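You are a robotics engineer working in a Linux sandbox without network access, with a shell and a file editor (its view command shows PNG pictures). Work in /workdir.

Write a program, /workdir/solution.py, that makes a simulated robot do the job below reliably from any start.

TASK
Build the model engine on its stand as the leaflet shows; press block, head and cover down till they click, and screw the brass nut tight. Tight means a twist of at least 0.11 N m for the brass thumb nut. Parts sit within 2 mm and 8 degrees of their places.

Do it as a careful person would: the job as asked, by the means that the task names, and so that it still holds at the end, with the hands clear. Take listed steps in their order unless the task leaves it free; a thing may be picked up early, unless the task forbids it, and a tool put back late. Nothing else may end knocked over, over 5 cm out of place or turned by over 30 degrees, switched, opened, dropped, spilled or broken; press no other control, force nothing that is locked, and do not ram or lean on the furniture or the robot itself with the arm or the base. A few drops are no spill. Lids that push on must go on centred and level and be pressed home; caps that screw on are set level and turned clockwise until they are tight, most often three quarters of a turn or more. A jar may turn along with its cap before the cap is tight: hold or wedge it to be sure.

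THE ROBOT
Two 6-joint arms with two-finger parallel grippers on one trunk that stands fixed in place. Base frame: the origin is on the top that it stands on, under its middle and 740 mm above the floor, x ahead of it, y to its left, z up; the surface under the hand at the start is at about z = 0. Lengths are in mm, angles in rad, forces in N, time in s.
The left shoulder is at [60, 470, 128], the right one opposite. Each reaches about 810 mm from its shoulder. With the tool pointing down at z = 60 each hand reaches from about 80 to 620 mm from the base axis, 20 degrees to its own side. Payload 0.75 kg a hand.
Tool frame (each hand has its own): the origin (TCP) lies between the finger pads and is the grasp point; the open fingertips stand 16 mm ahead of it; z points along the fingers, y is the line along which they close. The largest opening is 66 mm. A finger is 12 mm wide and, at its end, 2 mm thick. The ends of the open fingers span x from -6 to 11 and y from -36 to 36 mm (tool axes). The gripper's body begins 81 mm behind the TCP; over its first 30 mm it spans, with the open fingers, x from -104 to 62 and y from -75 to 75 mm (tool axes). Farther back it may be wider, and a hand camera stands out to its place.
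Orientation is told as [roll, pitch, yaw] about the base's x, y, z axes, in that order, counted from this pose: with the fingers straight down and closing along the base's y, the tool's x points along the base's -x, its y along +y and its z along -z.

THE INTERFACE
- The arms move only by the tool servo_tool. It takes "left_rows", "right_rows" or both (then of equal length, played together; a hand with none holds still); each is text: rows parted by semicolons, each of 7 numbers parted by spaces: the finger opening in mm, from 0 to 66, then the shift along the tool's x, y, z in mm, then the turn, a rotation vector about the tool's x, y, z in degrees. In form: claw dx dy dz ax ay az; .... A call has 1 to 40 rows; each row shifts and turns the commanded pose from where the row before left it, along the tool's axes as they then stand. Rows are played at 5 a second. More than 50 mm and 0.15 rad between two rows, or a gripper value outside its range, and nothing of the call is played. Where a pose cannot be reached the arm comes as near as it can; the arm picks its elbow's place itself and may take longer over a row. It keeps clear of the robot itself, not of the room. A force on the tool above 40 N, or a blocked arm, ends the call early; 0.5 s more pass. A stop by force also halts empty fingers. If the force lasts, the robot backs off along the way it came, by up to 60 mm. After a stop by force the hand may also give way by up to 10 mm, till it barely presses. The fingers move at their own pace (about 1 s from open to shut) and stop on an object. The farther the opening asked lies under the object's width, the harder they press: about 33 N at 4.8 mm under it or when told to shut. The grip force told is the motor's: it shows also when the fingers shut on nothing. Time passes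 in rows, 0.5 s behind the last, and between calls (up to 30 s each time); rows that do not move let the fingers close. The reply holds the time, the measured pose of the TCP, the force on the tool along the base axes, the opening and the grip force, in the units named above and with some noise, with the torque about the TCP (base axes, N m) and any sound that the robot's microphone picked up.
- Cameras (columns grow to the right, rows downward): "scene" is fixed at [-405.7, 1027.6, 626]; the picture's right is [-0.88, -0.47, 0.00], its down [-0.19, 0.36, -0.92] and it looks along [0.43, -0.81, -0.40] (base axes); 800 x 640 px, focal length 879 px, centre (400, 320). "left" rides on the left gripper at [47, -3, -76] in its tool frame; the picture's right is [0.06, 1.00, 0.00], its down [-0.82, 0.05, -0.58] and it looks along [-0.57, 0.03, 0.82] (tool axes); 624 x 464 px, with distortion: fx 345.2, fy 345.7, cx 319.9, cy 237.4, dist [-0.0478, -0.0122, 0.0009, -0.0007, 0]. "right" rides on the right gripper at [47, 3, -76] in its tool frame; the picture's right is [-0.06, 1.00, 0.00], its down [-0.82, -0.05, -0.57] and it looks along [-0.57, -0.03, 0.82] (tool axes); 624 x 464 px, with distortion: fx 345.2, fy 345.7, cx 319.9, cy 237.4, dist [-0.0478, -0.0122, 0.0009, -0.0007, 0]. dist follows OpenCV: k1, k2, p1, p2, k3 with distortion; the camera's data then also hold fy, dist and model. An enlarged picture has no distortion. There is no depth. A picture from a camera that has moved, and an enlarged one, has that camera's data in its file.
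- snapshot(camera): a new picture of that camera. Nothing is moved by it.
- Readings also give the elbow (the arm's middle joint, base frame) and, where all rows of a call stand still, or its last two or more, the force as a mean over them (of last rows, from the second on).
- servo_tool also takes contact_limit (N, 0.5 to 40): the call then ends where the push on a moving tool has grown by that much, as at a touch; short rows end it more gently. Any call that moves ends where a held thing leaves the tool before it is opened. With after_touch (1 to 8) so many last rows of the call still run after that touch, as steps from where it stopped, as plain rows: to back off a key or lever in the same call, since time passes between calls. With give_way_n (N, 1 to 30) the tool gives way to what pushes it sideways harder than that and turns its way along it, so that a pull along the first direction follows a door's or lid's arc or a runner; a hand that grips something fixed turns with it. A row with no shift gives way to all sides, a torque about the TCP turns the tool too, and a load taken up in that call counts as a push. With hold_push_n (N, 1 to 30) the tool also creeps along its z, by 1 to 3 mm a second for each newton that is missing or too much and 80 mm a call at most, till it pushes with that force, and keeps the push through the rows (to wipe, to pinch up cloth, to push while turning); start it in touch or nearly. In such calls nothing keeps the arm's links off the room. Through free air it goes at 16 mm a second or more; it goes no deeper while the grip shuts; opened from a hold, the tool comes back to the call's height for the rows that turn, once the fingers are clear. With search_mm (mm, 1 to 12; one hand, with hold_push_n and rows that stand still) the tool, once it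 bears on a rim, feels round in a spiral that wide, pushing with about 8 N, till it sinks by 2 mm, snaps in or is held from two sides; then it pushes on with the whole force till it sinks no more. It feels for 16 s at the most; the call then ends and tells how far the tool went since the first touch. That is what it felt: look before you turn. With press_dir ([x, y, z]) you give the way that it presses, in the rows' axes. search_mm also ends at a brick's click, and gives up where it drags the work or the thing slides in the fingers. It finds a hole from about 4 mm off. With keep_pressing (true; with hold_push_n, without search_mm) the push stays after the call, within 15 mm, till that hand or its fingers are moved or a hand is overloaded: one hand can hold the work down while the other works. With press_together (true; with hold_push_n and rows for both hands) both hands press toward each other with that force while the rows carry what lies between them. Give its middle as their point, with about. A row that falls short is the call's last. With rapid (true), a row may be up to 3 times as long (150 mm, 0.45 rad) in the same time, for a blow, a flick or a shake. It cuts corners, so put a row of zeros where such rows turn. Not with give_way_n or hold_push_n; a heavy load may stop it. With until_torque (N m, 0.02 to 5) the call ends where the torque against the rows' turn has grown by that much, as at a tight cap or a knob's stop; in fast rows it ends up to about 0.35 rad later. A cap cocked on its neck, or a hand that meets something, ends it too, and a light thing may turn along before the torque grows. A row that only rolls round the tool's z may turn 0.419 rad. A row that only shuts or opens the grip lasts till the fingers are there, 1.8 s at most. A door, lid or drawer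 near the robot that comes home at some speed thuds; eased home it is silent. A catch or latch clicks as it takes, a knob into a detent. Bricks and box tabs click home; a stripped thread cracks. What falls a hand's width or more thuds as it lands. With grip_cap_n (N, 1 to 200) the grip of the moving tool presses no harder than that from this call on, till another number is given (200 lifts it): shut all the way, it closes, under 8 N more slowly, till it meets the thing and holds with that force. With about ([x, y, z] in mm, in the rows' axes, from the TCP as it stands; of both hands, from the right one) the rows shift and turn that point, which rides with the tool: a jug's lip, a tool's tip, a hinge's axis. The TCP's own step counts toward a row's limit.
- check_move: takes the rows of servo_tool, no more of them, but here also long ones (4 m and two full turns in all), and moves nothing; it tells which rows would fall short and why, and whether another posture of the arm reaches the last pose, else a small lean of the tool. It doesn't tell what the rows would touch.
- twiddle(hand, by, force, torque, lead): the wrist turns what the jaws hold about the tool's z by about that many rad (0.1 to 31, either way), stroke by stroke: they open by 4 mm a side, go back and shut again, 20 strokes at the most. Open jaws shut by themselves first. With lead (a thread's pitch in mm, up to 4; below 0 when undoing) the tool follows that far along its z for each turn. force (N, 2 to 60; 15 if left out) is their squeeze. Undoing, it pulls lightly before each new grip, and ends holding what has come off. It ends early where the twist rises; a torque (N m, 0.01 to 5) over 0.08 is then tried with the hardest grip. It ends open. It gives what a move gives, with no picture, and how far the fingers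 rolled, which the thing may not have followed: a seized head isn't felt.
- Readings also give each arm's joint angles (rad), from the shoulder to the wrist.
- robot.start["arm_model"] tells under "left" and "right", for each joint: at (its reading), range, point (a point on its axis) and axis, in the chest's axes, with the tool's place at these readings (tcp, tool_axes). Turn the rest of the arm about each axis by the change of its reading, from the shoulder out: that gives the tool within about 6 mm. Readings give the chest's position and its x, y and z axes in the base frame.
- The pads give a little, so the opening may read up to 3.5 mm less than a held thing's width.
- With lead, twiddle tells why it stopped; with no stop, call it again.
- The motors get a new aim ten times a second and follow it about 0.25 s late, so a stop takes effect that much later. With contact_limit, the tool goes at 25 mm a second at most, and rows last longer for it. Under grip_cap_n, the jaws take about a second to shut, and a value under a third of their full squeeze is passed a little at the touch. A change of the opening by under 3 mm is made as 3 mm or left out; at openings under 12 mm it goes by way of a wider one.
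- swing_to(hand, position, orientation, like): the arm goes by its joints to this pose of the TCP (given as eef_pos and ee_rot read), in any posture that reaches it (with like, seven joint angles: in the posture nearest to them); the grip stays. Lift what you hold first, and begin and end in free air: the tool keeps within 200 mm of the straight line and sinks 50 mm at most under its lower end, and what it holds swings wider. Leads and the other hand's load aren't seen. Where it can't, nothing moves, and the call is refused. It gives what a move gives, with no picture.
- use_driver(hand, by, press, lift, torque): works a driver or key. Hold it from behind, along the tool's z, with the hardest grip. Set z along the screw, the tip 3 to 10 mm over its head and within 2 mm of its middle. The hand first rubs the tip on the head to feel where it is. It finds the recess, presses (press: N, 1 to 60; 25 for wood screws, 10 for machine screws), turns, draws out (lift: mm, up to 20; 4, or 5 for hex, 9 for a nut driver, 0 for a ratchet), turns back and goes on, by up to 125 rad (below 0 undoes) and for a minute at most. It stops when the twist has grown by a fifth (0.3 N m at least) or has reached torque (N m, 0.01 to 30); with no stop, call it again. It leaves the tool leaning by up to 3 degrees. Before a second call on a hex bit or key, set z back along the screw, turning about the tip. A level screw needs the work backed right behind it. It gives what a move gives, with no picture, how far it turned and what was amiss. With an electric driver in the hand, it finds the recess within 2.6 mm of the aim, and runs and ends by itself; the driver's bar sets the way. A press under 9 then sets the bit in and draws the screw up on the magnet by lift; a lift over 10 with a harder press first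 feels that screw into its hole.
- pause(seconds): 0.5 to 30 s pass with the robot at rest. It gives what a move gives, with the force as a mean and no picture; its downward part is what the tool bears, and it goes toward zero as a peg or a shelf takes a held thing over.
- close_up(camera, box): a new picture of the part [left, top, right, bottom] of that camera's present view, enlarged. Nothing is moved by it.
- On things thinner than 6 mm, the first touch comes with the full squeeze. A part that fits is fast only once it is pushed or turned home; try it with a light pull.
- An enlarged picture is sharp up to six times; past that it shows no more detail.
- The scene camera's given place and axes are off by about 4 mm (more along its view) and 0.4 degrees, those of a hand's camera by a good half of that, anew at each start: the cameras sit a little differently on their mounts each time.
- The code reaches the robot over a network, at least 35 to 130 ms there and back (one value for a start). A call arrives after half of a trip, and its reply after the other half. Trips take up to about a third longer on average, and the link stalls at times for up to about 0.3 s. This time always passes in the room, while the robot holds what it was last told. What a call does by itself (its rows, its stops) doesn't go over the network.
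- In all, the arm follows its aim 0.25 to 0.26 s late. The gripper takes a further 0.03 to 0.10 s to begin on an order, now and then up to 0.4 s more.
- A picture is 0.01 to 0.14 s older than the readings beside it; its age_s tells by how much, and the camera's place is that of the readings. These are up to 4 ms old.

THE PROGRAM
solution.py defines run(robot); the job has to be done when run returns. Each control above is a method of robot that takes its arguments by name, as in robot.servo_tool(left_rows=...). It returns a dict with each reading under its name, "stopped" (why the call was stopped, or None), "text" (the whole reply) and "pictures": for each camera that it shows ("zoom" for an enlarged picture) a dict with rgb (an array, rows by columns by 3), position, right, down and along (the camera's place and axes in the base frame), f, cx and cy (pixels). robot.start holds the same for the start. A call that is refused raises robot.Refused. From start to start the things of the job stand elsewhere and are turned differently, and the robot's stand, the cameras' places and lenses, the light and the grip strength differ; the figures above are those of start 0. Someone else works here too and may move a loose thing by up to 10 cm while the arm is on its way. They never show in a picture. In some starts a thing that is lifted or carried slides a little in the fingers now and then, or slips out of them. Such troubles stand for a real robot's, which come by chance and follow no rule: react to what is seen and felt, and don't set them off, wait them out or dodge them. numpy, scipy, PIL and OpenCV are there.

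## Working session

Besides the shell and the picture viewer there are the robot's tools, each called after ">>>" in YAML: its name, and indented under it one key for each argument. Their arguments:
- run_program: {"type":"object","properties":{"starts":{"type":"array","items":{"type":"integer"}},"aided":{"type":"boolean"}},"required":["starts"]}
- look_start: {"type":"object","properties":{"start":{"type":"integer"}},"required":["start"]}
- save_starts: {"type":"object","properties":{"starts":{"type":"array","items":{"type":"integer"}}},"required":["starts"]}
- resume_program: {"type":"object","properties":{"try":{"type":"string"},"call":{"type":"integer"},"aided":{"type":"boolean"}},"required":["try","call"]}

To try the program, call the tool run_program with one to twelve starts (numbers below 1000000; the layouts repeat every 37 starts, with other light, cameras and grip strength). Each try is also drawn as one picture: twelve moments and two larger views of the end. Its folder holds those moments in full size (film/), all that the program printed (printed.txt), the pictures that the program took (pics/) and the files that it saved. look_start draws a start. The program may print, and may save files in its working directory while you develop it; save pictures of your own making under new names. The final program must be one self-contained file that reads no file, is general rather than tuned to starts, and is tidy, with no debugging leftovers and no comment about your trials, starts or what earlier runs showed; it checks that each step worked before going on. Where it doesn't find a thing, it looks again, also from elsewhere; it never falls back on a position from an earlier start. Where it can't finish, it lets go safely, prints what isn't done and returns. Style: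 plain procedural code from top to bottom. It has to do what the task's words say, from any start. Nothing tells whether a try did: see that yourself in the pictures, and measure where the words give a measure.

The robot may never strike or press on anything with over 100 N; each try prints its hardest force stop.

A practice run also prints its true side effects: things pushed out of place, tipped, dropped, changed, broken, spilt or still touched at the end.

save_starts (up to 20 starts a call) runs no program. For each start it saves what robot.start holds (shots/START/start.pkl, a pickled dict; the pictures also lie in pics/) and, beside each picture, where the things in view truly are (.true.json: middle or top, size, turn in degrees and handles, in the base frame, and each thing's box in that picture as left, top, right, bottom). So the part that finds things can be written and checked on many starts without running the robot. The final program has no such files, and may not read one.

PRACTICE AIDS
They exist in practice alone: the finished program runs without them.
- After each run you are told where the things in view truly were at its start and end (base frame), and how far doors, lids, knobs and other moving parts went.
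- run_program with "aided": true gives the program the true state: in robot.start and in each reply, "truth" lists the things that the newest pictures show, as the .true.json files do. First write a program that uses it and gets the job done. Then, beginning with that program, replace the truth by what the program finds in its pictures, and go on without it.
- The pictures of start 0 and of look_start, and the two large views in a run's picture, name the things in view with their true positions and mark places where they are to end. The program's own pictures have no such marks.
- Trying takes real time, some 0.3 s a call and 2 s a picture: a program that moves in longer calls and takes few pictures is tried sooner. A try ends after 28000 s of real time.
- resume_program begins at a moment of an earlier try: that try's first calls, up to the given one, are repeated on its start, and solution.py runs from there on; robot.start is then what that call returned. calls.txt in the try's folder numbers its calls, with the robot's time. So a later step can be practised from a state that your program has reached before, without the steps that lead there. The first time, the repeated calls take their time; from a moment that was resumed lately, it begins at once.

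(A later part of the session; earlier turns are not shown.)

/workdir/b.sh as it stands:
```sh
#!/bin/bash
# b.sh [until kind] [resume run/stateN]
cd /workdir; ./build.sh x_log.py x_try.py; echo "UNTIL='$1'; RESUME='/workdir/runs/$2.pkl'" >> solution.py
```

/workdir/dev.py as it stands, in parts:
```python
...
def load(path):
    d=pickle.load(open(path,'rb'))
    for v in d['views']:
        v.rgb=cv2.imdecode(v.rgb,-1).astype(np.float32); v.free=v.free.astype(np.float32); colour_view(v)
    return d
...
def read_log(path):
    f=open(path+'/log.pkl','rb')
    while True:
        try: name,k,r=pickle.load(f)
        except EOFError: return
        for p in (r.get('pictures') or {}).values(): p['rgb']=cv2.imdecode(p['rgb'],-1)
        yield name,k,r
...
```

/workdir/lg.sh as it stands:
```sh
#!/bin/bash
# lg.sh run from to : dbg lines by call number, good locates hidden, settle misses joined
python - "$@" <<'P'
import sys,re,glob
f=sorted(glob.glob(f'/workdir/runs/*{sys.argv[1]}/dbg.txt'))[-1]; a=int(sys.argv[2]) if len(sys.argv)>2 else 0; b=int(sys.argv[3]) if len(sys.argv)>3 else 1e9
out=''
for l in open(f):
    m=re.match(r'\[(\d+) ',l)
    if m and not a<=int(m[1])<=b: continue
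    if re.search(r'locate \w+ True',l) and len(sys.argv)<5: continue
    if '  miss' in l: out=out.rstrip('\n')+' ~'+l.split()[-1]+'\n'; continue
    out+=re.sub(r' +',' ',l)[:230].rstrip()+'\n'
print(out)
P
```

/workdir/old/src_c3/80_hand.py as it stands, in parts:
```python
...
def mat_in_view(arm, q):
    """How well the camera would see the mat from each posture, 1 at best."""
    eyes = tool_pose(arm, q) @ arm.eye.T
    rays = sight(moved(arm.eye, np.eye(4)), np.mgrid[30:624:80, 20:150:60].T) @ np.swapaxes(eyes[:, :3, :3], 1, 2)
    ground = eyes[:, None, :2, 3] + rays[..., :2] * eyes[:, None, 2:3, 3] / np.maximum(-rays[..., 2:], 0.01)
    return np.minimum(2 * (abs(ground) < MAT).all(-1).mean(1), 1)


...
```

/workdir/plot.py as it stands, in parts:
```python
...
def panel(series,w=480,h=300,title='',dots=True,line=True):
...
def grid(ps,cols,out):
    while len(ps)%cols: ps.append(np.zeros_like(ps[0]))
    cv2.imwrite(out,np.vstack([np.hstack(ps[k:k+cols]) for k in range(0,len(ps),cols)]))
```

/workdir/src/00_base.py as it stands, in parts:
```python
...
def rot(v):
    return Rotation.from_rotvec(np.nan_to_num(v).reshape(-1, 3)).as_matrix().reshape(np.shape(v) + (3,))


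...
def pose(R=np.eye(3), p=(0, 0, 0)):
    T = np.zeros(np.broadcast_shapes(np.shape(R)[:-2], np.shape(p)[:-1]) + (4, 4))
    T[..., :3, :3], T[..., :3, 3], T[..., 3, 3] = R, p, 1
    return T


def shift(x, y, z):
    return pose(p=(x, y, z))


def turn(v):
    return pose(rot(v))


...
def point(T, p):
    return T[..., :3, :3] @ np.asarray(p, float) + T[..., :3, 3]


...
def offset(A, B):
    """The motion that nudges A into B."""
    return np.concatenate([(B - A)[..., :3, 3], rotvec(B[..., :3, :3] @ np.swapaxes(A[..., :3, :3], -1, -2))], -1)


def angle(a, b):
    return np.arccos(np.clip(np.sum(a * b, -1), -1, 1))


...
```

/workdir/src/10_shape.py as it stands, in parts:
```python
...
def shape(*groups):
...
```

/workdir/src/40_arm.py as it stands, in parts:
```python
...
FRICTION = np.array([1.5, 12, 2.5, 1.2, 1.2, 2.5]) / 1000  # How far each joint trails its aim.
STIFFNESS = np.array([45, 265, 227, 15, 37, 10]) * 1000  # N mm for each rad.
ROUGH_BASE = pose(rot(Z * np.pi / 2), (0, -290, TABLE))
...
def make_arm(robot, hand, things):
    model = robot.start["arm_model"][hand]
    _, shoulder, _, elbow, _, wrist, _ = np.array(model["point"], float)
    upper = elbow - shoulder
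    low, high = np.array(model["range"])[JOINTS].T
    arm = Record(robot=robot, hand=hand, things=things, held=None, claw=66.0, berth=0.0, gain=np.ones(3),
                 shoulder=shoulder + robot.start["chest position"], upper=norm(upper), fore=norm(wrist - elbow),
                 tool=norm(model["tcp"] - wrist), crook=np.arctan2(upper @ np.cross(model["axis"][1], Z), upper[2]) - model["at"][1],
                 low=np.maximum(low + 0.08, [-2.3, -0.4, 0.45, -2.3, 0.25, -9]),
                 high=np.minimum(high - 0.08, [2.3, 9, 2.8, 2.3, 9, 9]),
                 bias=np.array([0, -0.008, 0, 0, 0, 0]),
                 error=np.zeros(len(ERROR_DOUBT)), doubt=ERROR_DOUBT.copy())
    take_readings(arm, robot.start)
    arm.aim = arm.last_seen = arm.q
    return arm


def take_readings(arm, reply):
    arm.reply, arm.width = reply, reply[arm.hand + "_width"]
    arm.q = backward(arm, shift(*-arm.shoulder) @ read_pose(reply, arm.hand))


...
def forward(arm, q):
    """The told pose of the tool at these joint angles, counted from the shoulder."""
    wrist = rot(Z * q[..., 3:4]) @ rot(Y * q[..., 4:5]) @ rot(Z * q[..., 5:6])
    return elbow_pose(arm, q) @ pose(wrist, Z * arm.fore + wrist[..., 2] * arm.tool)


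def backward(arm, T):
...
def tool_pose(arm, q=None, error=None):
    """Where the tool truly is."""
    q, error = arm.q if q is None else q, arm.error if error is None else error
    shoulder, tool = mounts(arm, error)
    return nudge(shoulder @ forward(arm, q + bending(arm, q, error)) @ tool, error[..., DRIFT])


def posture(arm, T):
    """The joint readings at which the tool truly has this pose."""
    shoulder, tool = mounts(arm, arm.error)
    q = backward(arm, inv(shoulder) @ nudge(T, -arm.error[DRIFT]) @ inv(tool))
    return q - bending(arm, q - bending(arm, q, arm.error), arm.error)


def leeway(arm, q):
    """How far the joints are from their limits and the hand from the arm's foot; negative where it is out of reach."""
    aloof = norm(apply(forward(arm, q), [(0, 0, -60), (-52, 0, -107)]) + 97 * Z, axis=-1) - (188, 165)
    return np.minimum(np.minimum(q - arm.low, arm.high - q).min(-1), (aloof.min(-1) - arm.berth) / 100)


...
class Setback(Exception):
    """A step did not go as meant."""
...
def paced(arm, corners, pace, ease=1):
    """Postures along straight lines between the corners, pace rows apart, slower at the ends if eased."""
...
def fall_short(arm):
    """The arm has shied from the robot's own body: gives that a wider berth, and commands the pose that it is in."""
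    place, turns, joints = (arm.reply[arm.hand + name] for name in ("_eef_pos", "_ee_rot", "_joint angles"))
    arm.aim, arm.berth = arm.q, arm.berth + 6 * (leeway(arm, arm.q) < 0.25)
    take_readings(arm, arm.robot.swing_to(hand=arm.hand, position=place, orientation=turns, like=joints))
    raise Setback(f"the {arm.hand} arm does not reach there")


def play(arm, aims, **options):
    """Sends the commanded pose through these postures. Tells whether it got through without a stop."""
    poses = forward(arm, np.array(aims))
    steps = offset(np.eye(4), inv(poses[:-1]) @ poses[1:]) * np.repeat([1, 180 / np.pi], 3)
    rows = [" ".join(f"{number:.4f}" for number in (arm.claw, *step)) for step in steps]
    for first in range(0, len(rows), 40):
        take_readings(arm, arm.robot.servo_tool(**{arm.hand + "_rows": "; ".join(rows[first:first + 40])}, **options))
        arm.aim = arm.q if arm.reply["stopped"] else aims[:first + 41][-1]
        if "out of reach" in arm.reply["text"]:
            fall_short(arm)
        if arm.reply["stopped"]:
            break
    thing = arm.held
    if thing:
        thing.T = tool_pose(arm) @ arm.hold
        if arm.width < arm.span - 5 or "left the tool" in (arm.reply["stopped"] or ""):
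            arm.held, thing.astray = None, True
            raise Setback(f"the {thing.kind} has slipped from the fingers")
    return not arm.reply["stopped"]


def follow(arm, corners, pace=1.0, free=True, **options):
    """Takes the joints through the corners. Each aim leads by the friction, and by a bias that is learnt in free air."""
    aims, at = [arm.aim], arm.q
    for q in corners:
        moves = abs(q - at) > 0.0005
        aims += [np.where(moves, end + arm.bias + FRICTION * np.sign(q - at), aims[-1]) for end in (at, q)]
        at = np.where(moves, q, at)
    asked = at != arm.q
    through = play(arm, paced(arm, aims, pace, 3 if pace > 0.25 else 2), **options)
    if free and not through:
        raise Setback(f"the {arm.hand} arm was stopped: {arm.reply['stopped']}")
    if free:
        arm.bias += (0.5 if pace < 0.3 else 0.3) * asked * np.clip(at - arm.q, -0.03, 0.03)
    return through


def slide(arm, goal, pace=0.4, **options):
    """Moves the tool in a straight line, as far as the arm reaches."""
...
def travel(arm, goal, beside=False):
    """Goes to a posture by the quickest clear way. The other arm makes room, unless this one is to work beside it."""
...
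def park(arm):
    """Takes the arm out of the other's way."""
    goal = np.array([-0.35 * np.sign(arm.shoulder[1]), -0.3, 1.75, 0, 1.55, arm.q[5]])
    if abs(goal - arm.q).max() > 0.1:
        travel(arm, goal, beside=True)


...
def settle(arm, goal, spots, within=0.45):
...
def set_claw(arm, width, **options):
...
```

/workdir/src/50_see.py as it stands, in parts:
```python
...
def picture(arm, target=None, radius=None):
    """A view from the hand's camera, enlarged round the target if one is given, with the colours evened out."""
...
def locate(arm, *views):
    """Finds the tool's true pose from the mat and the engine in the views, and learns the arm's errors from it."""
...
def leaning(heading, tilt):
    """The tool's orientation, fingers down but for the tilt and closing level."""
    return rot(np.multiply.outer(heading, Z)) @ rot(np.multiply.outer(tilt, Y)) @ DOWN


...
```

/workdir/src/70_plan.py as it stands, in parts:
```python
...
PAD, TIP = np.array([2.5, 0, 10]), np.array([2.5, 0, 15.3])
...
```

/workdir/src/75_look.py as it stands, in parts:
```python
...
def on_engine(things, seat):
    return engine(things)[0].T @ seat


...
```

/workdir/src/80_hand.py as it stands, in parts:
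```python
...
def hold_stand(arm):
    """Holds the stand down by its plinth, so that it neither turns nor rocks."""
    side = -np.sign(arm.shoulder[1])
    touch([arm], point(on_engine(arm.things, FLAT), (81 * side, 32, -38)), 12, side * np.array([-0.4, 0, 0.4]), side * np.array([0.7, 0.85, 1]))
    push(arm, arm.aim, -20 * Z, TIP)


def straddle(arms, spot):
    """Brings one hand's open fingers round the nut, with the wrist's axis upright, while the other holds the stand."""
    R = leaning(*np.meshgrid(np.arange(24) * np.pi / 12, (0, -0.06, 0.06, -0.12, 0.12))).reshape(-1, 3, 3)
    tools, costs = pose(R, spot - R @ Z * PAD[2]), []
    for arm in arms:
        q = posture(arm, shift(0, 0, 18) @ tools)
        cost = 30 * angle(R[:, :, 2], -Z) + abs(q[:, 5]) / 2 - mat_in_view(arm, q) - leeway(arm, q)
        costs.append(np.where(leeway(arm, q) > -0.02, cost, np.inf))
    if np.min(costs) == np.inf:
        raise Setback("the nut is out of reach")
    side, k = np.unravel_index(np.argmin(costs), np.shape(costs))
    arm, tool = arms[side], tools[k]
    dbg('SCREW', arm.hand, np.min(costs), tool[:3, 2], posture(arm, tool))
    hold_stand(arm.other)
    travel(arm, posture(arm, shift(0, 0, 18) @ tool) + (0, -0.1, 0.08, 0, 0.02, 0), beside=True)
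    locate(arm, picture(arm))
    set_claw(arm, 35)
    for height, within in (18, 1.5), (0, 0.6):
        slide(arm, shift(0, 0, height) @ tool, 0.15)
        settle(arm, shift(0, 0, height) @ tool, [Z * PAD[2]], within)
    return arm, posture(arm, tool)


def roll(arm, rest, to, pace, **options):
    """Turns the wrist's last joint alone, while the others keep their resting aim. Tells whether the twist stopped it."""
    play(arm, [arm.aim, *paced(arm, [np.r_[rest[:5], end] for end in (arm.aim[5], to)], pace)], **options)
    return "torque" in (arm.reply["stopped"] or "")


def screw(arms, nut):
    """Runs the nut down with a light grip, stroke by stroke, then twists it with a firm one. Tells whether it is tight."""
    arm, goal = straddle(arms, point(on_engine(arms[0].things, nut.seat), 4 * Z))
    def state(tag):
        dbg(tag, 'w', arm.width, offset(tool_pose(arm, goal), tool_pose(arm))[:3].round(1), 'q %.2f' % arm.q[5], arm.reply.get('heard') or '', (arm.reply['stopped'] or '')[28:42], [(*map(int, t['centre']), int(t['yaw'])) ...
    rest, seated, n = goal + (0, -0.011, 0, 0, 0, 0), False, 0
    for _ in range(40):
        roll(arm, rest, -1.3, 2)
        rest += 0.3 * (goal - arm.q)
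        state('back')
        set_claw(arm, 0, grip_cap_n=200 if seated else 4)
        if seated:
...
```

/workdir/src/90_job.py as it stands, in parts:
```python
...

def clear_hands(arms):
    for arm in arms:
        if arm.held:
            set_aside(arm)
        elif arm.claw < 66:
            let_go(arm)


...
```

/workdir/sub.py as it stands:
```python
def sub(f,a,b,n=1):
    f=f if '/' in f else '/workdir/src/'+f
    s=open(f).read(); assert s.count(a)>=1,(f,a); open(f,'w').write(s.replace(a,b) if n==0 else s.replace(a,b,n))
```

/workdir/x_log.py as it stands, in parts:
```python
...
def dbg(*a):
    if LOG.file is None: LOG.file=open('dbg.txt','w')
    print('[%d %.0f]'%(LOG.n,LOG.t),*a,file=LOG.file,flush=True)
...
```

View /workdir/runs/032_start10/film.png

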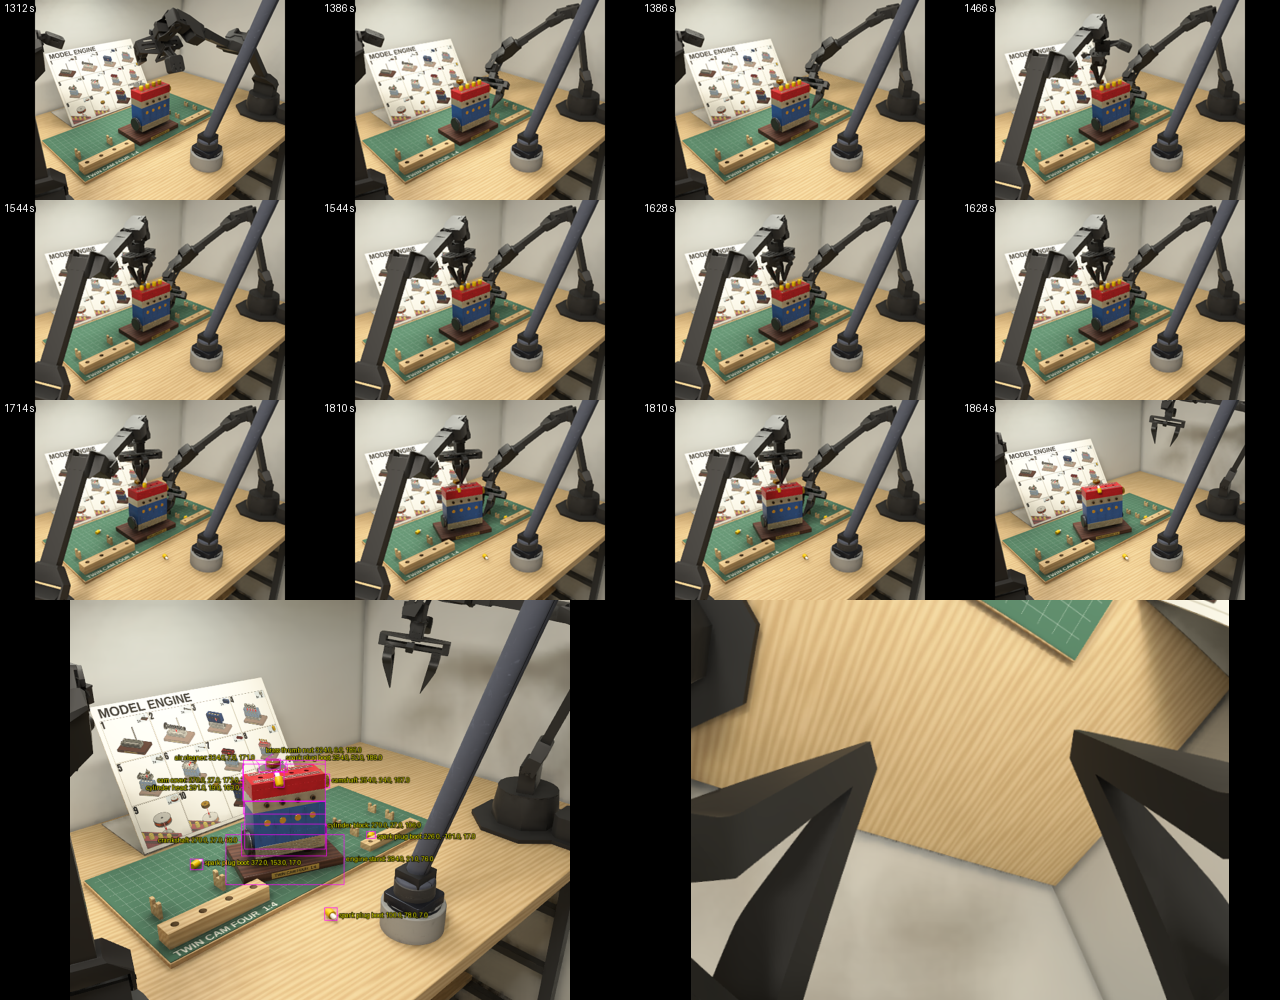

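```bash
cd /workdir && python - <<'E'
from sub import sub
sub('src/40_arm.py','''        arm.aim = arm.q if arm.reply["stopped"] else aims[:first + 41][-1]
        if "out of reach" in arm.reply["text"]:
            fall_short(arm)
        if arm.reply["stopped"]:
            break
''','''        arm.aim = aims[:first + 41][-1]
        if "out of reach" in arm.reply["text"]:
            fall_short(arm)
        if arm.reply["stopped"]:
            arm.aim, arm.bias = arm.q, DROOP
            break
''')
sub('src/40_arm.py','''    arm.aim, arm.berth = arm.q, arm.berth + 6''','''    arm.aim, arm.bias, arm.berth = arm.q, DROOP, arm.berth + 6''')
sub('src/40_arm.py','''                 bias=np.array([0, -0.008, 0, 0, 0, 0]),
                 error=''','''                 bias=DROOP, error=''')
sub('src/40_arm.py','''STIFFNESS =''','''DROOP = np.array([0, -8, 0, 0, 0, 0]) / 1000  # How far each aim has to lead at rest.
STIFFNESS =''')
sub('src/40_arm.py','arm.bias += (0.5','arm.bias = arm.bias + (0.5')
s=open('src/80_hand.py').read()
i=s.index('def straddle(arms')
s=s[:i]+'''def straddle(arms, spot):
    """Brings one hand's open fingers upright over the nut, while the other holds the stand. Gives the arm and its pads' pose."""
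    pads = pose(leaning(*np.meshgrid(np.arange(24) * np.pi / 12, (0, -0.06, 0.06, -0.12, 0.12))).reshape(-1, 3, 3), spot)
    above, costs = shift(0, 0, 18) @ pads @ shift(*-PAD), []
    for arm in arms:
        q = posture(arm, above)
        cost = 30 * angle(pads[:, :3, 2], -Z) + abs(q[:, 5]) / 2 - mat_in_view(arm, q) - leeway(arm, q)
        costs.append(np.where(leeway(arm, q) > -0.02, cost, np.inf))
    if np.min(costs) == np.inf:
        raise Setback("the nut is out of reach")
    side, k = np.unravel_index(np.argmin(costs), np.shape(costs))
    arm = arms[side]
    dbg('SCREW', arm.hand, np.min(costs), pads[k, :3, 2], posture(arm, above[k]))
    hold_stand(arm.other)
    travel(arm, posture(arm, above[k]) + (0, -0.1, 0.08, 0, 0.02, 0), beside=True)
    locate(arm, picture(arm))
    set_claw(arm, 35)
    slide(arm, above[k], 0.15)
    settle(arm, above[k], [PAD], 1.5)
    slide(arm, shift(0, 0, -15) @ above[k], 0.1)
    return arm, pads[k]


def feel_nut(arm, pad):
    """Moves the pads' pose after the nut, which has centred the shut fingers on itself."""
    if arm.width < 22:
        raise Setback("the fingers have missed the nut")
    tool = tool_pose(arm)
    pad[:2, 3] += 0.7 * tool[:2, 1] * ((point(tool, PAD) - pad[:3, 3]) @ tool[:3, 1])


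def stroke(arm, pad, reach, grip, torque):
    """Takes the nut anew and turns it clockwise, so far at most. Tells whether the twist has grown by this torque."""
    tools = pad @ turn(Z * np.linspace(-reach / 2, reach / 2, 8)[:, None]) @ shift(*-PAD)
    slide(arm, tools[0], 0.9)
    z = offset(tools[0], tool_pose(arm))[:3].round(1)
    settle(arm, tools[0], [PAD], 1.0)
    aims = posture(arm, tools) + arm.bias
    play(arm, [arm.aim, aims[0]])
    for cap in sorted({4, grip}):
        set_claw(arm, 0, grip_cap_n=cap)
        feel_nut(arm, pad)
    play(arm, paced(arm, aims, 0.9 if reach > 1 else 0.15), until_torque=torque)
    twisted = "torque" in (arm.reply["stopped"] or "")
    dbg('stroke', grip, z, 'w', arm.width, (point(tool_pose(arm), PAD) - pad[:3, 3]).round(1), pad[:2, 3].round(1), 'q %.2f' % (arm.q[5] - aims[0, 5]), arm.reply.get('heard') or '', (arm.reply['stopped'] or '')[28:42], [(*map(int, t['centre']), int(t['yaw'])) for t in LOG.robot.truth if 'nut' in t['name']], [int(t['yaw']) for t in LOG.robot.truth if 'boot' in t['name']])
    feel_nut(arm, pad)
    set_claw(arm, 35)
    return twisted


def screw(arms, nut):
    """Runs the nut down with a light grip, stroke by stroke, then twists it with a firm one. Tells whether it is tight."""
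    arm, pad = straddle(arms, point(on_engine(arms[0].things, nut.seat), 4 * Z))
    for count in range(30):
        seated = stroke(arm, pad, 2.1, 4, 0.05) or count > 19
        if seated and stroke(arm, pad, 0.7, 200, 0.18):
            for _ in range(8): stroke(arm, pad, 0.7, 200, 0.18)
            for t in .22, .26, .3, .4: stroke(arm, pad, 0.7, 200, t)
            return True
    return False


'''
open('src/80_hand.py','w').write(s)
sub('src/90_job.py','''            break''','''            break
    clear_hands(arms)
    for arm in arms:
        park(arm)''')
E
./b.sh '' 020_start10/state927
```

```text
(no output)
```

>>> resume_program:
  try: "020_start10"
  call: 927
  aided: true

```text
start 10: the program ran to its end; ended at 2613 s after 725 calls; force stops 0; side effects: motor filter broken; picture: runs/033_start10/film.png
truly, at the start (base frame, mm): crankshaft middle [285.0, 223.0, 34.0], turned -90.0 degrees; piston middle [212.0, 327.0, 23.0], turned -114.0 degrees; piston middle [212.0, 242.0, 36.0], turned -90.0 degrees; piston middle [162.0, 119.0, 23.0], turned -4.0 degrees; piston middle [455.0, 246.0, 22.0], turned -141.0 degrees; camshaft middle [258.0, -208.0, 25.0], turned -90.0 degrees; camshaft middle [308.0, -208.0, 25.0], turned -90.0 degrees; spark plug boot middle [353.0, -188.0, 23.0], turned -142.0 degrees; spark plug boot middle [474.0, -298.0, 13.0], turned 30.0 degrees; spark plug boot middle [225.0, -202.0, 23.0], turned -122.0 degrees; spark plug boot middle [212.0, -312.0, 23.0], turned 96.0 degrees; air cleaner middle [382.0, -275.0, 17.0], turned 169.0 degrees; cylinder block middle [390.0, 223.0, 48.0], turned -90.0 degrees; cylinder head middle [411.0, 45.0, 39.0], turned -90.0 degrees; cam cover middle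 [420.0, -135.0, 24.0], turned -90.0 degrees; brass thumb nut middle [355.0, -68.0, 17.0], turned 9.0 degrees
truly, at the end (base frame, mm): crankshaft middle [266.0, -17.0, 68.0], turned -103.0 degrees; camshaft middle [250.0, -22.0, 167.0], turned -104.0 degrees; camshaft middle [277.0, -29.0, 167.0], turned -104.0 degrees; spark plug boot middle [275.0, 24.0, 189.0], turned -104.0 degrees; spark plug boot middle [196.0, -105.0, 17.0], turned -95.0 degrees; spark plug boot middle [110.0, -122.0, 7.0], turned 130.0 degrees; spark plug boot middle [257.0, -56.0, 193.0], turned -104.0 degrees; air cleaner middle [-9055.0, 13046.0, -60733.0], turned 20.0 degrees; cylinder block middle [265.0, -17.0, 106.0], turned -104.0 degrees; cylinder head middle [287.0, -23.0, 163.0], turned -104.0 degrees; cam cover middle [265.0, -17.0, 172.0], turned -104.0 degrees; brass thumb nut middle [322.0, -31.0, 184.0], turned 64.0 degrees; folded blue t-shirt middle [260.0, 703.0, 31.0], turned -89.0 degrees; folded blue t-shirt middle [263.0, 707.0, 10.0], turned -91.0 degrees; engine stand middle [280.0, -21.0, 76.0], turned -104.0 degrees
Not done: nut
```

```bash
cd /workdir && ./lg.sh $(ls runs | tail -1) 975 | grep '^\[' | head -50 | cut -c1-185
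```

```text
[976 1376] engine 0.65 787 [-0.69 0.19 -4.69]
[976 1376] refit nut 2 0.45 58 [ 0.47 1.05 -8.62 -15.22 4.63 -1156.53]
[976 1376] inspect [-0.04 0.05 5.11] tilt 0.006
[976 1376] SCREW left -1.0625233433056398 [ 0. 0. -1.] [-1.09 0.71 0.52 -0.02 1.87 -0.01]
[976 1376] touch right 1.7408821038553257 [-0.59 -0.25 -0.76] ~1.94 ~1.18 ~1.26 ~1.00 ~2.47 ~4.16 ~2.05 ~1.64 ~0.96
[999 1423] stroke 4 [ 0.9 -0.1 -1.2] w 25.4 [-0.4 0.8 0.5] [ 0.1 -13.8] q 2.08 [(306, 4, 189, -162)] [169, 87, -169, -26] ~0.94
[1005 1441] stroke 4 [-0.8 0.4 -0.1] w 25.0 [0.5 0.2 0. ] [ 0.6 -13.5] q 2.09 [(306, 3, 189, 76)] [169, 87, -169, -26] ~1.79 ~2.43 ~1.93 ~1.47 ~1.96 ~2.54 ~1.64 ~1.08
[1018 1464] stroke 4 [ 0.7 1.5 -2. ] w 25.0 [-0.9 0.6 -0.4] [ 1.4 -13.3] q 2.08 [(306, 3, 189, -44)] [169, 87, -169, -26] ~0.83
[1024 1480] stroke 4 [-0.5 -0.6 -0.9] w 25.0 [ 0.3 0.2 -1.7] [ 1.8 -13.2] q 2.09 [(307, 2, 188, -164)] [169, 87, -169, -26] ~0.76
[1030 1497] stroke 4 [-0.3 -0.6 0.4] w 25.0 [-0.3 0.5 0.6] [ 2.1 -13. ] q 2.08 [(307, 2, 188, 76)] [169, 87, -169, -25] ~1.35 ~1.03
[1037 1515] stroke 4 [-1.2 -0.3 -1.4] w 25.0 [-0.5 0.7 -0.9] [ 2.4 -12.8] q 2.08 [(307, 2, 188, -44)] [169, 87, -169, -25] ~1.54 ~1.37 ~0.94
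[1045 1534] stroke 4 [-1.4 0.1 -1.2] w 25.0 [-0.5 0.5 1.4] [ 2.8 -12.6] q 2.08 [(307, 2, 188, -164)] [169, 87, -169, -25] ~0.96
[1051 1550] stroke 4 [-0.1 0.5 2.3] w 25.0 [-0.3 0.6 1.1] [ 2.8 -12.5] q 2.08 [(307, 2, 187, 77)] [169, 87, -169, -25] ~0.79
[1057 1564] stroke 4 [-0.8 -0. 0.6] w 25.0 [-0.2 0.6 3. ] [ 3.2 -12.3] q 2.08 [(308, 1, 187, -44)] [169, 87, -169, -25] ~0.88
[1063 1582] stroke 4 [-0.6 0.2 1.7] w 25.0 [-1.1 0.8 2.9] [ 3.5 -12. ] q 2.09 [(308, 1, 187, -164)] [169, 87, -169, -25] ~1.33 ~0.90
[1070 1600] stroke 4 [ 0.1 1.2 -1.5] w 25.0 [0.3 0.3 1.5] [ 3.3 -11.9] q 2.08 [(308, 1, 187, 76)] [169, 87, -169, -25] ~1.03 ~1.93 ~1.02
[1078 1616] stroke 4 [-0.8 0.6 1.4] w 8.6 [-2.1 0.1 7.6] [ 3.5 -11.7] q 0.95 : the held thi [(308, 1, 186, 35)] [169, 87, -169, -25]
[1078 1616] SETBACK the fingers have missed the nut
[1091 1635] engine 0.49 711 [1.25 0.18 2.64]
[1091 1635] refit nut 2 0.40 51 [ 2.61 -1.45 -1.86 2.58 6.05 7.03]
[1091 1635] inspect [ 1.06 -1.39 3.28] tilt 0.013
[1091 1635] SCREW left -0.07513866827033844 [ 0. 0. -1.] [-1.1 0.76 0.43 -0.03 1.92 1.82]
[1091 1635] touch right 1.738887974294554 [-0.59 -0.25 -0.76] ~11.86 ~8.82 ~4.38 ~2.23 ~1.28 ~1.03 ~1.27 ~1.68 ~0.82
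[1115 1686] stroke 4 [1.3 0. 2.5] w 25.7 [ 0.5 -0.2 -0.4] [ 1.1 -13.8] q 2.09 [(308, 0, 186, -83)] [169, 87, -169, -25] ~1.40 ~1.87 ~1.50 ~1.10
[1124 1702] stroke 4 [ 1.2 0.7 -0.3] w 25.7 [2.1 0.8 0.7] [ 1.4 -13.6] q 2.09 [(308, -1, 186, 158)] [169, 87, -169, -25] ~1.62 ~3.74 ~1.08
[1132 1721] stroke 4 [ 1.2 1. -1.2] w 25.7 [ 0.6 -0.4 -6.9] [ 2.1 -13.5] q 2.09 [(308, -1, 186, 49)] [169, 87, -169, -25] ~2.60 ~1.83 ~1.13
[1140 1740] stroke 4 [ 0.9 -1.3 -5.8] w 25.2 [ 0.7 -0.3 -3.5] [ 2.6 -13.4] q 2.09 [(309, -2, 185, -59)] [169, 87, -169, -25] ~1.64 ~0.36
[1147 1758] stroke 4 [ 0.3 0.8 -3.9] w 25.0 [ 0.2 -0.2 -0.9] [ 3.1 -13.3] q 2.08 [(309, -2, 185, -179)] [169, 87, -169, -25] ~1.09 ~1.38 ~1.06
[1155 1777] stroke 4 [-1. 0.2 -1. ] w 25.0 [ 0.5 0. -3.5] [ 3.3 -13.1] q 2.09 [(309, -2, 185, 61)] [170, 88, -169, -25] ~2.64 ~2.52 ~0.78
[1163 1797] stroke 4 [-0. -2. -4.7] w 25.2 [ 0. -0.5 -0.8] [ 3.5 -12.9] q 2.09 crash [(309, -2, 185, -56)] [170, 88, -169, -25] ~0.94
[1169 1814] stroke 4 [-0.3 0.9 0.2] w 25.4 [-0.2 -0.6 -3.6] [ 3.8 -12.8] q 2.09 [(309, -3, 184, -152)] [170, 88, -169, -25] ~0.75
[1175 1831] stroke 4 [ 0. -0.3 -1.9] w 25.9 [ 1.1 0.6 -4.8] [ 4. -12.6] q 2.09 [(309, -3, 184, -167)] [170, 88, -169, -25] ~0.64
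[1181 1847] stroke 4 [-0.5 -0.2 -0.9] w 25.4 [-1. -1.6 -4.1] [ 4.3 -12.6] q 2.09 [(310, -3, 184, -175)] [170, 88, -169, -25] ~1.15 ~1.03
[1189 1865] stroke 4 [-0.1 -0.7 -2.6] w 25.2 [ 1.3 1.1 -2.5] [ 4.6 -12.4] q 2.08 [(310, -3, 184, -178)] [170, 88, -169, -25] ~2.24 ~2.27 ~2.59 ~3.61 ~3.82 ~4.30 ~4.00 ~2.47 ~0.55
[1203 1889] stroke 4 [ 1.9 0.6 -3.3] w 25.2 [ 2.1 -0.2 -6.4] [ 4.5 -12.9] q 0.15 : the torque g [(310, -3, 184, 168)] [170, 88, -168, -25] ~1.01 ~1.18 ~1.39 ~1.25
[1210 1899] SETBACK the fingers have missed the nut
[1220 1914] locate left False 0.46 730 False [ 1.11 -0.76 1.91 0.31 10.17 2.45] 6.4 6
[1224 1919] engine 0.52 326 [6.34 4.05 9.37]
[1224 1919] refit nut 2 0.59 76 [ 2.61 4.09 -1.61 -8.74 -5.81 6.85]
[1224 1919] inspect [-1.03 -1.16 1.66] tilt 0.007
[1224 1919] SCREW right -0.9473124459625482 [ 0. 0. -1.] [1.08 0.75 0.44 0.05 1.91 0.08]
[1224 1919] touch left 1.7450772446042664 [ 0.6 -0.25 -0.76] ~2.90
[1229 1931] SETBACK something is under the left hand
[1239 1943] engine 0.54 799 [6.34 4.02 9.31]
[1239 1943] refit nut 2 0.47 61 [ 1.45 1.13 -2.1 -2.38 -22.04 0.3 ]
[1239 1943] inspect [ 0.42 -0. -0.44] tilt 0.017
[1239 1943] SCREW right -0.9476464464178465 [ 0. 0. -1.] [1.08 0.75 0.44 0.05 1.91 0.08]
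[1239 1943] touch left 1.7454773528996508 [ 0.6 -0.25 -0.76] ~5.63
[1244 1957] SETBACK something is under the left hand
[1255 1970] engine 0.52 579 [6.34 4. 9.35]
```

```bash
cd /workdir
grep -n "def joint_log" -A22 dev.py; cat plot.py | head -30
```

```text
64:def joint_log(path,hand):
65-    log=read_log(path); rb=Record(start=next(log)[2]); a=make_arm(rb,hand,[]); C=forward(a,a.q); out=[]
66-    for n,(name,k,r) in enumerate(log,1):
67-        if hand+'_eef_pos' not in r: continue
68-        take_readings(a,r)
69-        if hand+'_rows' in k:
70-            for row in k[hand+'_rows'].split(';'):
71-                x=np.array(row.split(),float); C=C@pose(rot(np.radians(x[4:])),x[1:4])
72-            if r['stopped']: C=forward(a,a.q)
73-            out.append(Record(n=n,t=r['t'],q=a.q,aim=backward(a,C),rows=k[hand+'_rows'].count(';')+1,F=np.array(r[hand+'_ft_force']),M=np.array(r[hand+'_torque']),r=r))
74-    return a,out
75-def top_map(things,label='',k=.5):
76-    im=np.full((int(620*k),int(1000*k),3),200,np.uint8); px=lambda P:((np.asarray(P)[...,:2]*[1,-1]+[500,280])*k).astype(int)
77-    cv2.rectangle(im,tuple(px(-MAT).tolist()),tuple(px(MAT).tolist()),(90,130,90),-1)
78-    P=np.vstack([np.c_[apply(t.T,SHAPES[t.kind].skin[:,:3]),SHAPES[t.kind].skin[:,7]] for t in things if t.kind!='room'])
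79-    for p in P[np.argsort(P[:,2])]: cv2.circle(im,tuple(px(p).tolist()),2 if p[3]in(0,2,4,5) else 1,[(150,150,150),*PAL[1:].tolist(),(230,230,230)][int(p[3])],-1)
80-    for t in things:
81-        if t.kind=='block': cv2.arrowedLine(im,tuple(px(point(t.T,(0,0,33))).tolist()),tuple(px(point(t.T,(0,0,110))).tolist()),(0,0,255),2)
82-    cv2.putText(im,label,(3,20),0,.7,(0,0,0),2); return im
83-def things_of(i): return pickle.load(open(f'/workdir/cache/things{i}.pkl','rb'))
84-import zlib
85-def case(pattern):
86-    k=pickle.loads(zlib.decompress(open(pattern if os.path.exists(pattern) else sorted(glob.glob('/workdir/runs/*'+pattern+'*'))[-1],'rb').read()))
import numpy as np,cv2
COL=[(255,0,0),(0,0,255),(0,150,0),(0,0,0),(200,0,200),(0,160,200)]
def panel(series,w=480,h=300,title='',dots=True,line=True):
    im=np.full((h,w,3),255,np.uint8)
    xs=np.hstack([s[0] for s in series]);ys=np.hstack([s[1] for s in series])
    x0,x1,y0,y1=xs.min(),xs.max()+1e-9,ys.min(),ys.max()+1e-9
    f=lambda x,y:(int(40+(x-x0)/(x1-x0)*(w-50)),int(h-20-(y-y0)/(y1-y0)*(h-35)))
    for y in np.linspace(y0,y1,5): cv2.line(im,f(x0,y),f(x1,y),(225,)*3); cv2.putText(im,'%.3g'%y,(0,f(x0,y)[1]+3),0,.35,(0,0,0))
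    for x in np.linspace(x0,x1,5): cv2.putText(im,'%.3g'%x,(f(x,y0)[0]-12,h-4),0,.35,(0,0,0))
    for s,c in zip(series,COL*5):
        P=[f(*p) for p in zip(*s)]
        if line: cv2.polylines(im,[np.array(P,np.int32)],False,c,1,cv2.LINE_AA)
        if dots:
            for p in P: cv2.circle(im,p,1,c,-1)
    cv2.putText(im,title,(45,11),0,.4,(0,0,0)); return im
def grid(ps,cols,out):
    while len(ps)%cols: ps.append(np.zeros_like(ps[0]))
    cv2.imwrite(out,np.vstack([np.hstack(ps[k:k+cols]) for k in range(0,len(ps),cols)]))
```

```bash
cd /workdir && cat > an7.py <<'E'
exec(open('dev.py').read())
import plot
A,_=pickle.load(open('runs/020_start10/state927.pkl','rb')); a=A[0]
ps=[]
for run,lo,hi in (('031',983,1096),('032',994,1082),('033',992,1080)):
    a.q=a.aim0=getattr(a,'aim0',a.aim); C=forward(a,a.q); out=[]
    log=read_log(f'runs/{run}_start10/log.pkl') if os.path.isfile(f'runs/{run}_start10/log.pkl') and 0 else None
    f=open(f'runs/{run}_start10/log.pkl','rb'); n=926
    while True:
        try: name,k,r=pickle.load(f)
        except EOFError: break
        n+=1
        if 'left_rows' not in k: continue
        take_readings(a,r)
        for row in k['left_rows'].split(';'):
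            x=np.array(row.split(),float); C=C@pose(rot(np.radians(x[4:])),x[1:4])
        if r['stopped']: C=forward(a,a.q)
        if lo<=n<hi: out.append(np.r_[n,a.q,backward(a,C),r['left_eef_pos'][2],r['left_width'],r['left_ft_force'][2]])
    o=np.array(out); n=o[:,0]
    ps+=[plot.panel([(n,o[:,13]),(n,o[:,13].mean()+o[:,6])],title=run+' z, q5',w=500),plot.panel([(n,1000*(o[:,2]-o[0,2])),(n,1000*(o[:,8]-o[0,2]))],title='shoulder q(blue) aim(red)',w=500),plot.panel([(n,1000*(o[:,3]-o[0,3])),(n,1000*(o[:,9]-o[0,3]))],title='elbow',w=500)]
plot.grid(ps,3,'v/a.png')
E
python an7.py
```

```text
(no output)
```

View /workdir/v/a.png

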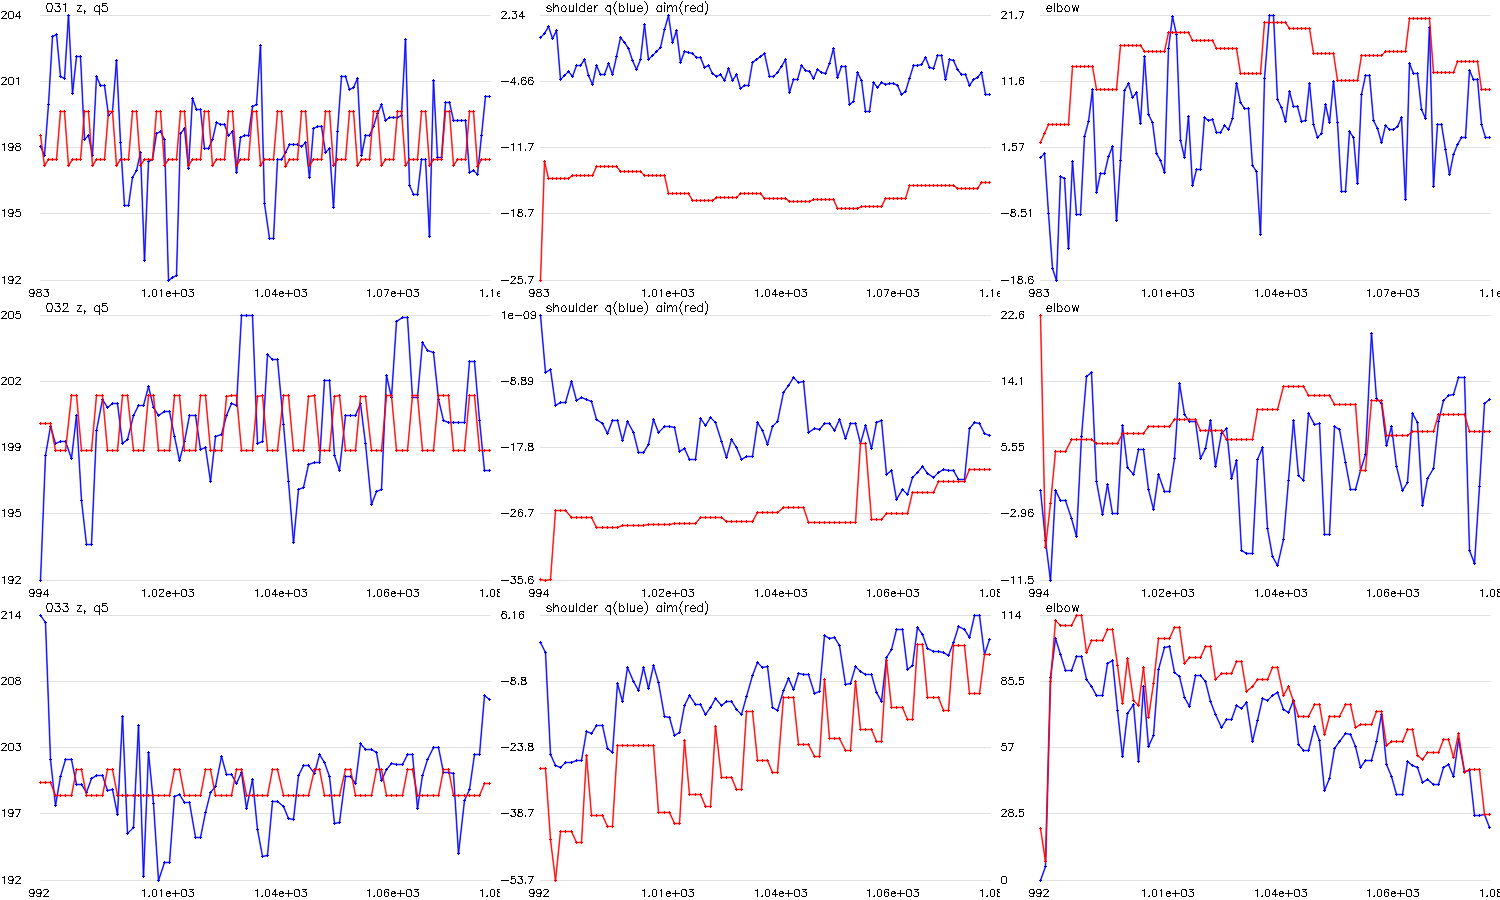

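```bash
cd /workdir; python - <<'E'
import pickle
f=open('runs/033_start10/log.pkl','rb'); n=926
while True:
    try: name,k,r=pickle.load(f)
    except EOFError: break
    n+=1
    if n in(982,984,985,986,987,988,1000,1040,1076,1077,1078,1079,1080) and name=='servo_tool':
        print(n,list(k)[0],r['right_eef_pos'],r['right_ft_force'],r['stopped'])
    if 1224<=n<=1229 and name=='servo_tool': print(n,list(k)[0],r['left_eef_pos'],r['left_ft_force'],r['stopped'])
s=pickle.load(open('shots/0/start.pkl','rb')); print(s['arm_model']['left']['range'])
E
```

```text
982 right_rows [290.7, -87.0, 50.3] [-5.1, -7.0, 2.9] None
984 right_rows [291.4, -86.2, 48.0] [-5.3, -4.1, -0.3] None
985 right_rows [290.8, -85.4, 45.7] [-3.2, -3.8, 5.8] None
986 right_rows [289.5, -84.4, 45.5] [0.8, 6.9, 31.4] None
987 left_rows [289.5, -84.5, 45.6] [0.0, 6.1, 30.7] None
1000 left_rows [289.9, -85.5, 45.7] [-2.4, 4.5, 31.4] None
1040 left_rows [291.2, -87.7, 45.8] [-1.8, 1.6, 33.3] None
1076 left_rows [292.3, -88.6, 45.9] [-0.7, 0.4, 34.5] None
1077 left_rows [292.3, -88.6, 45.9] [-1.8, 0.9, 33.6] None
1078 left_rows [292.5, -88.7, 46.4] [-0.1, -1.0, 3.6] stopped in row 9 (left hand): the held thing left the tool; the commanded pose is now the measured one
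1079 left_rows [292.5, -88.7, 46.5] [-0.4, -1.0, 2.1] None
1080 left_rows [292.5, -88.7, 46.5] [0.1, -0.8, 1.9] None
1225 left_rows [297.3, 104.9, 78.3] [1.8, -0.8, 3.6] None
1227 left_rows [297.3, 105.9, 76.9] [-1.3, 1.7, 3.2] None
1228 left_rows [292.6, 86.5, 57.4] [-6.0, 8.3, 7.1] None
1229 left_rows [293.1, 85.9, 57.1] [-4.8, 10.7, 15.6] None
[[-3.05433, 3.05433], [-1.81514, 1.22173], [0.0, 0.0], [0.03491, 3.10669], [-3.05433, 3.05433], [-1.8326, 2.19911], [-3.05433, 3.05433]]
```

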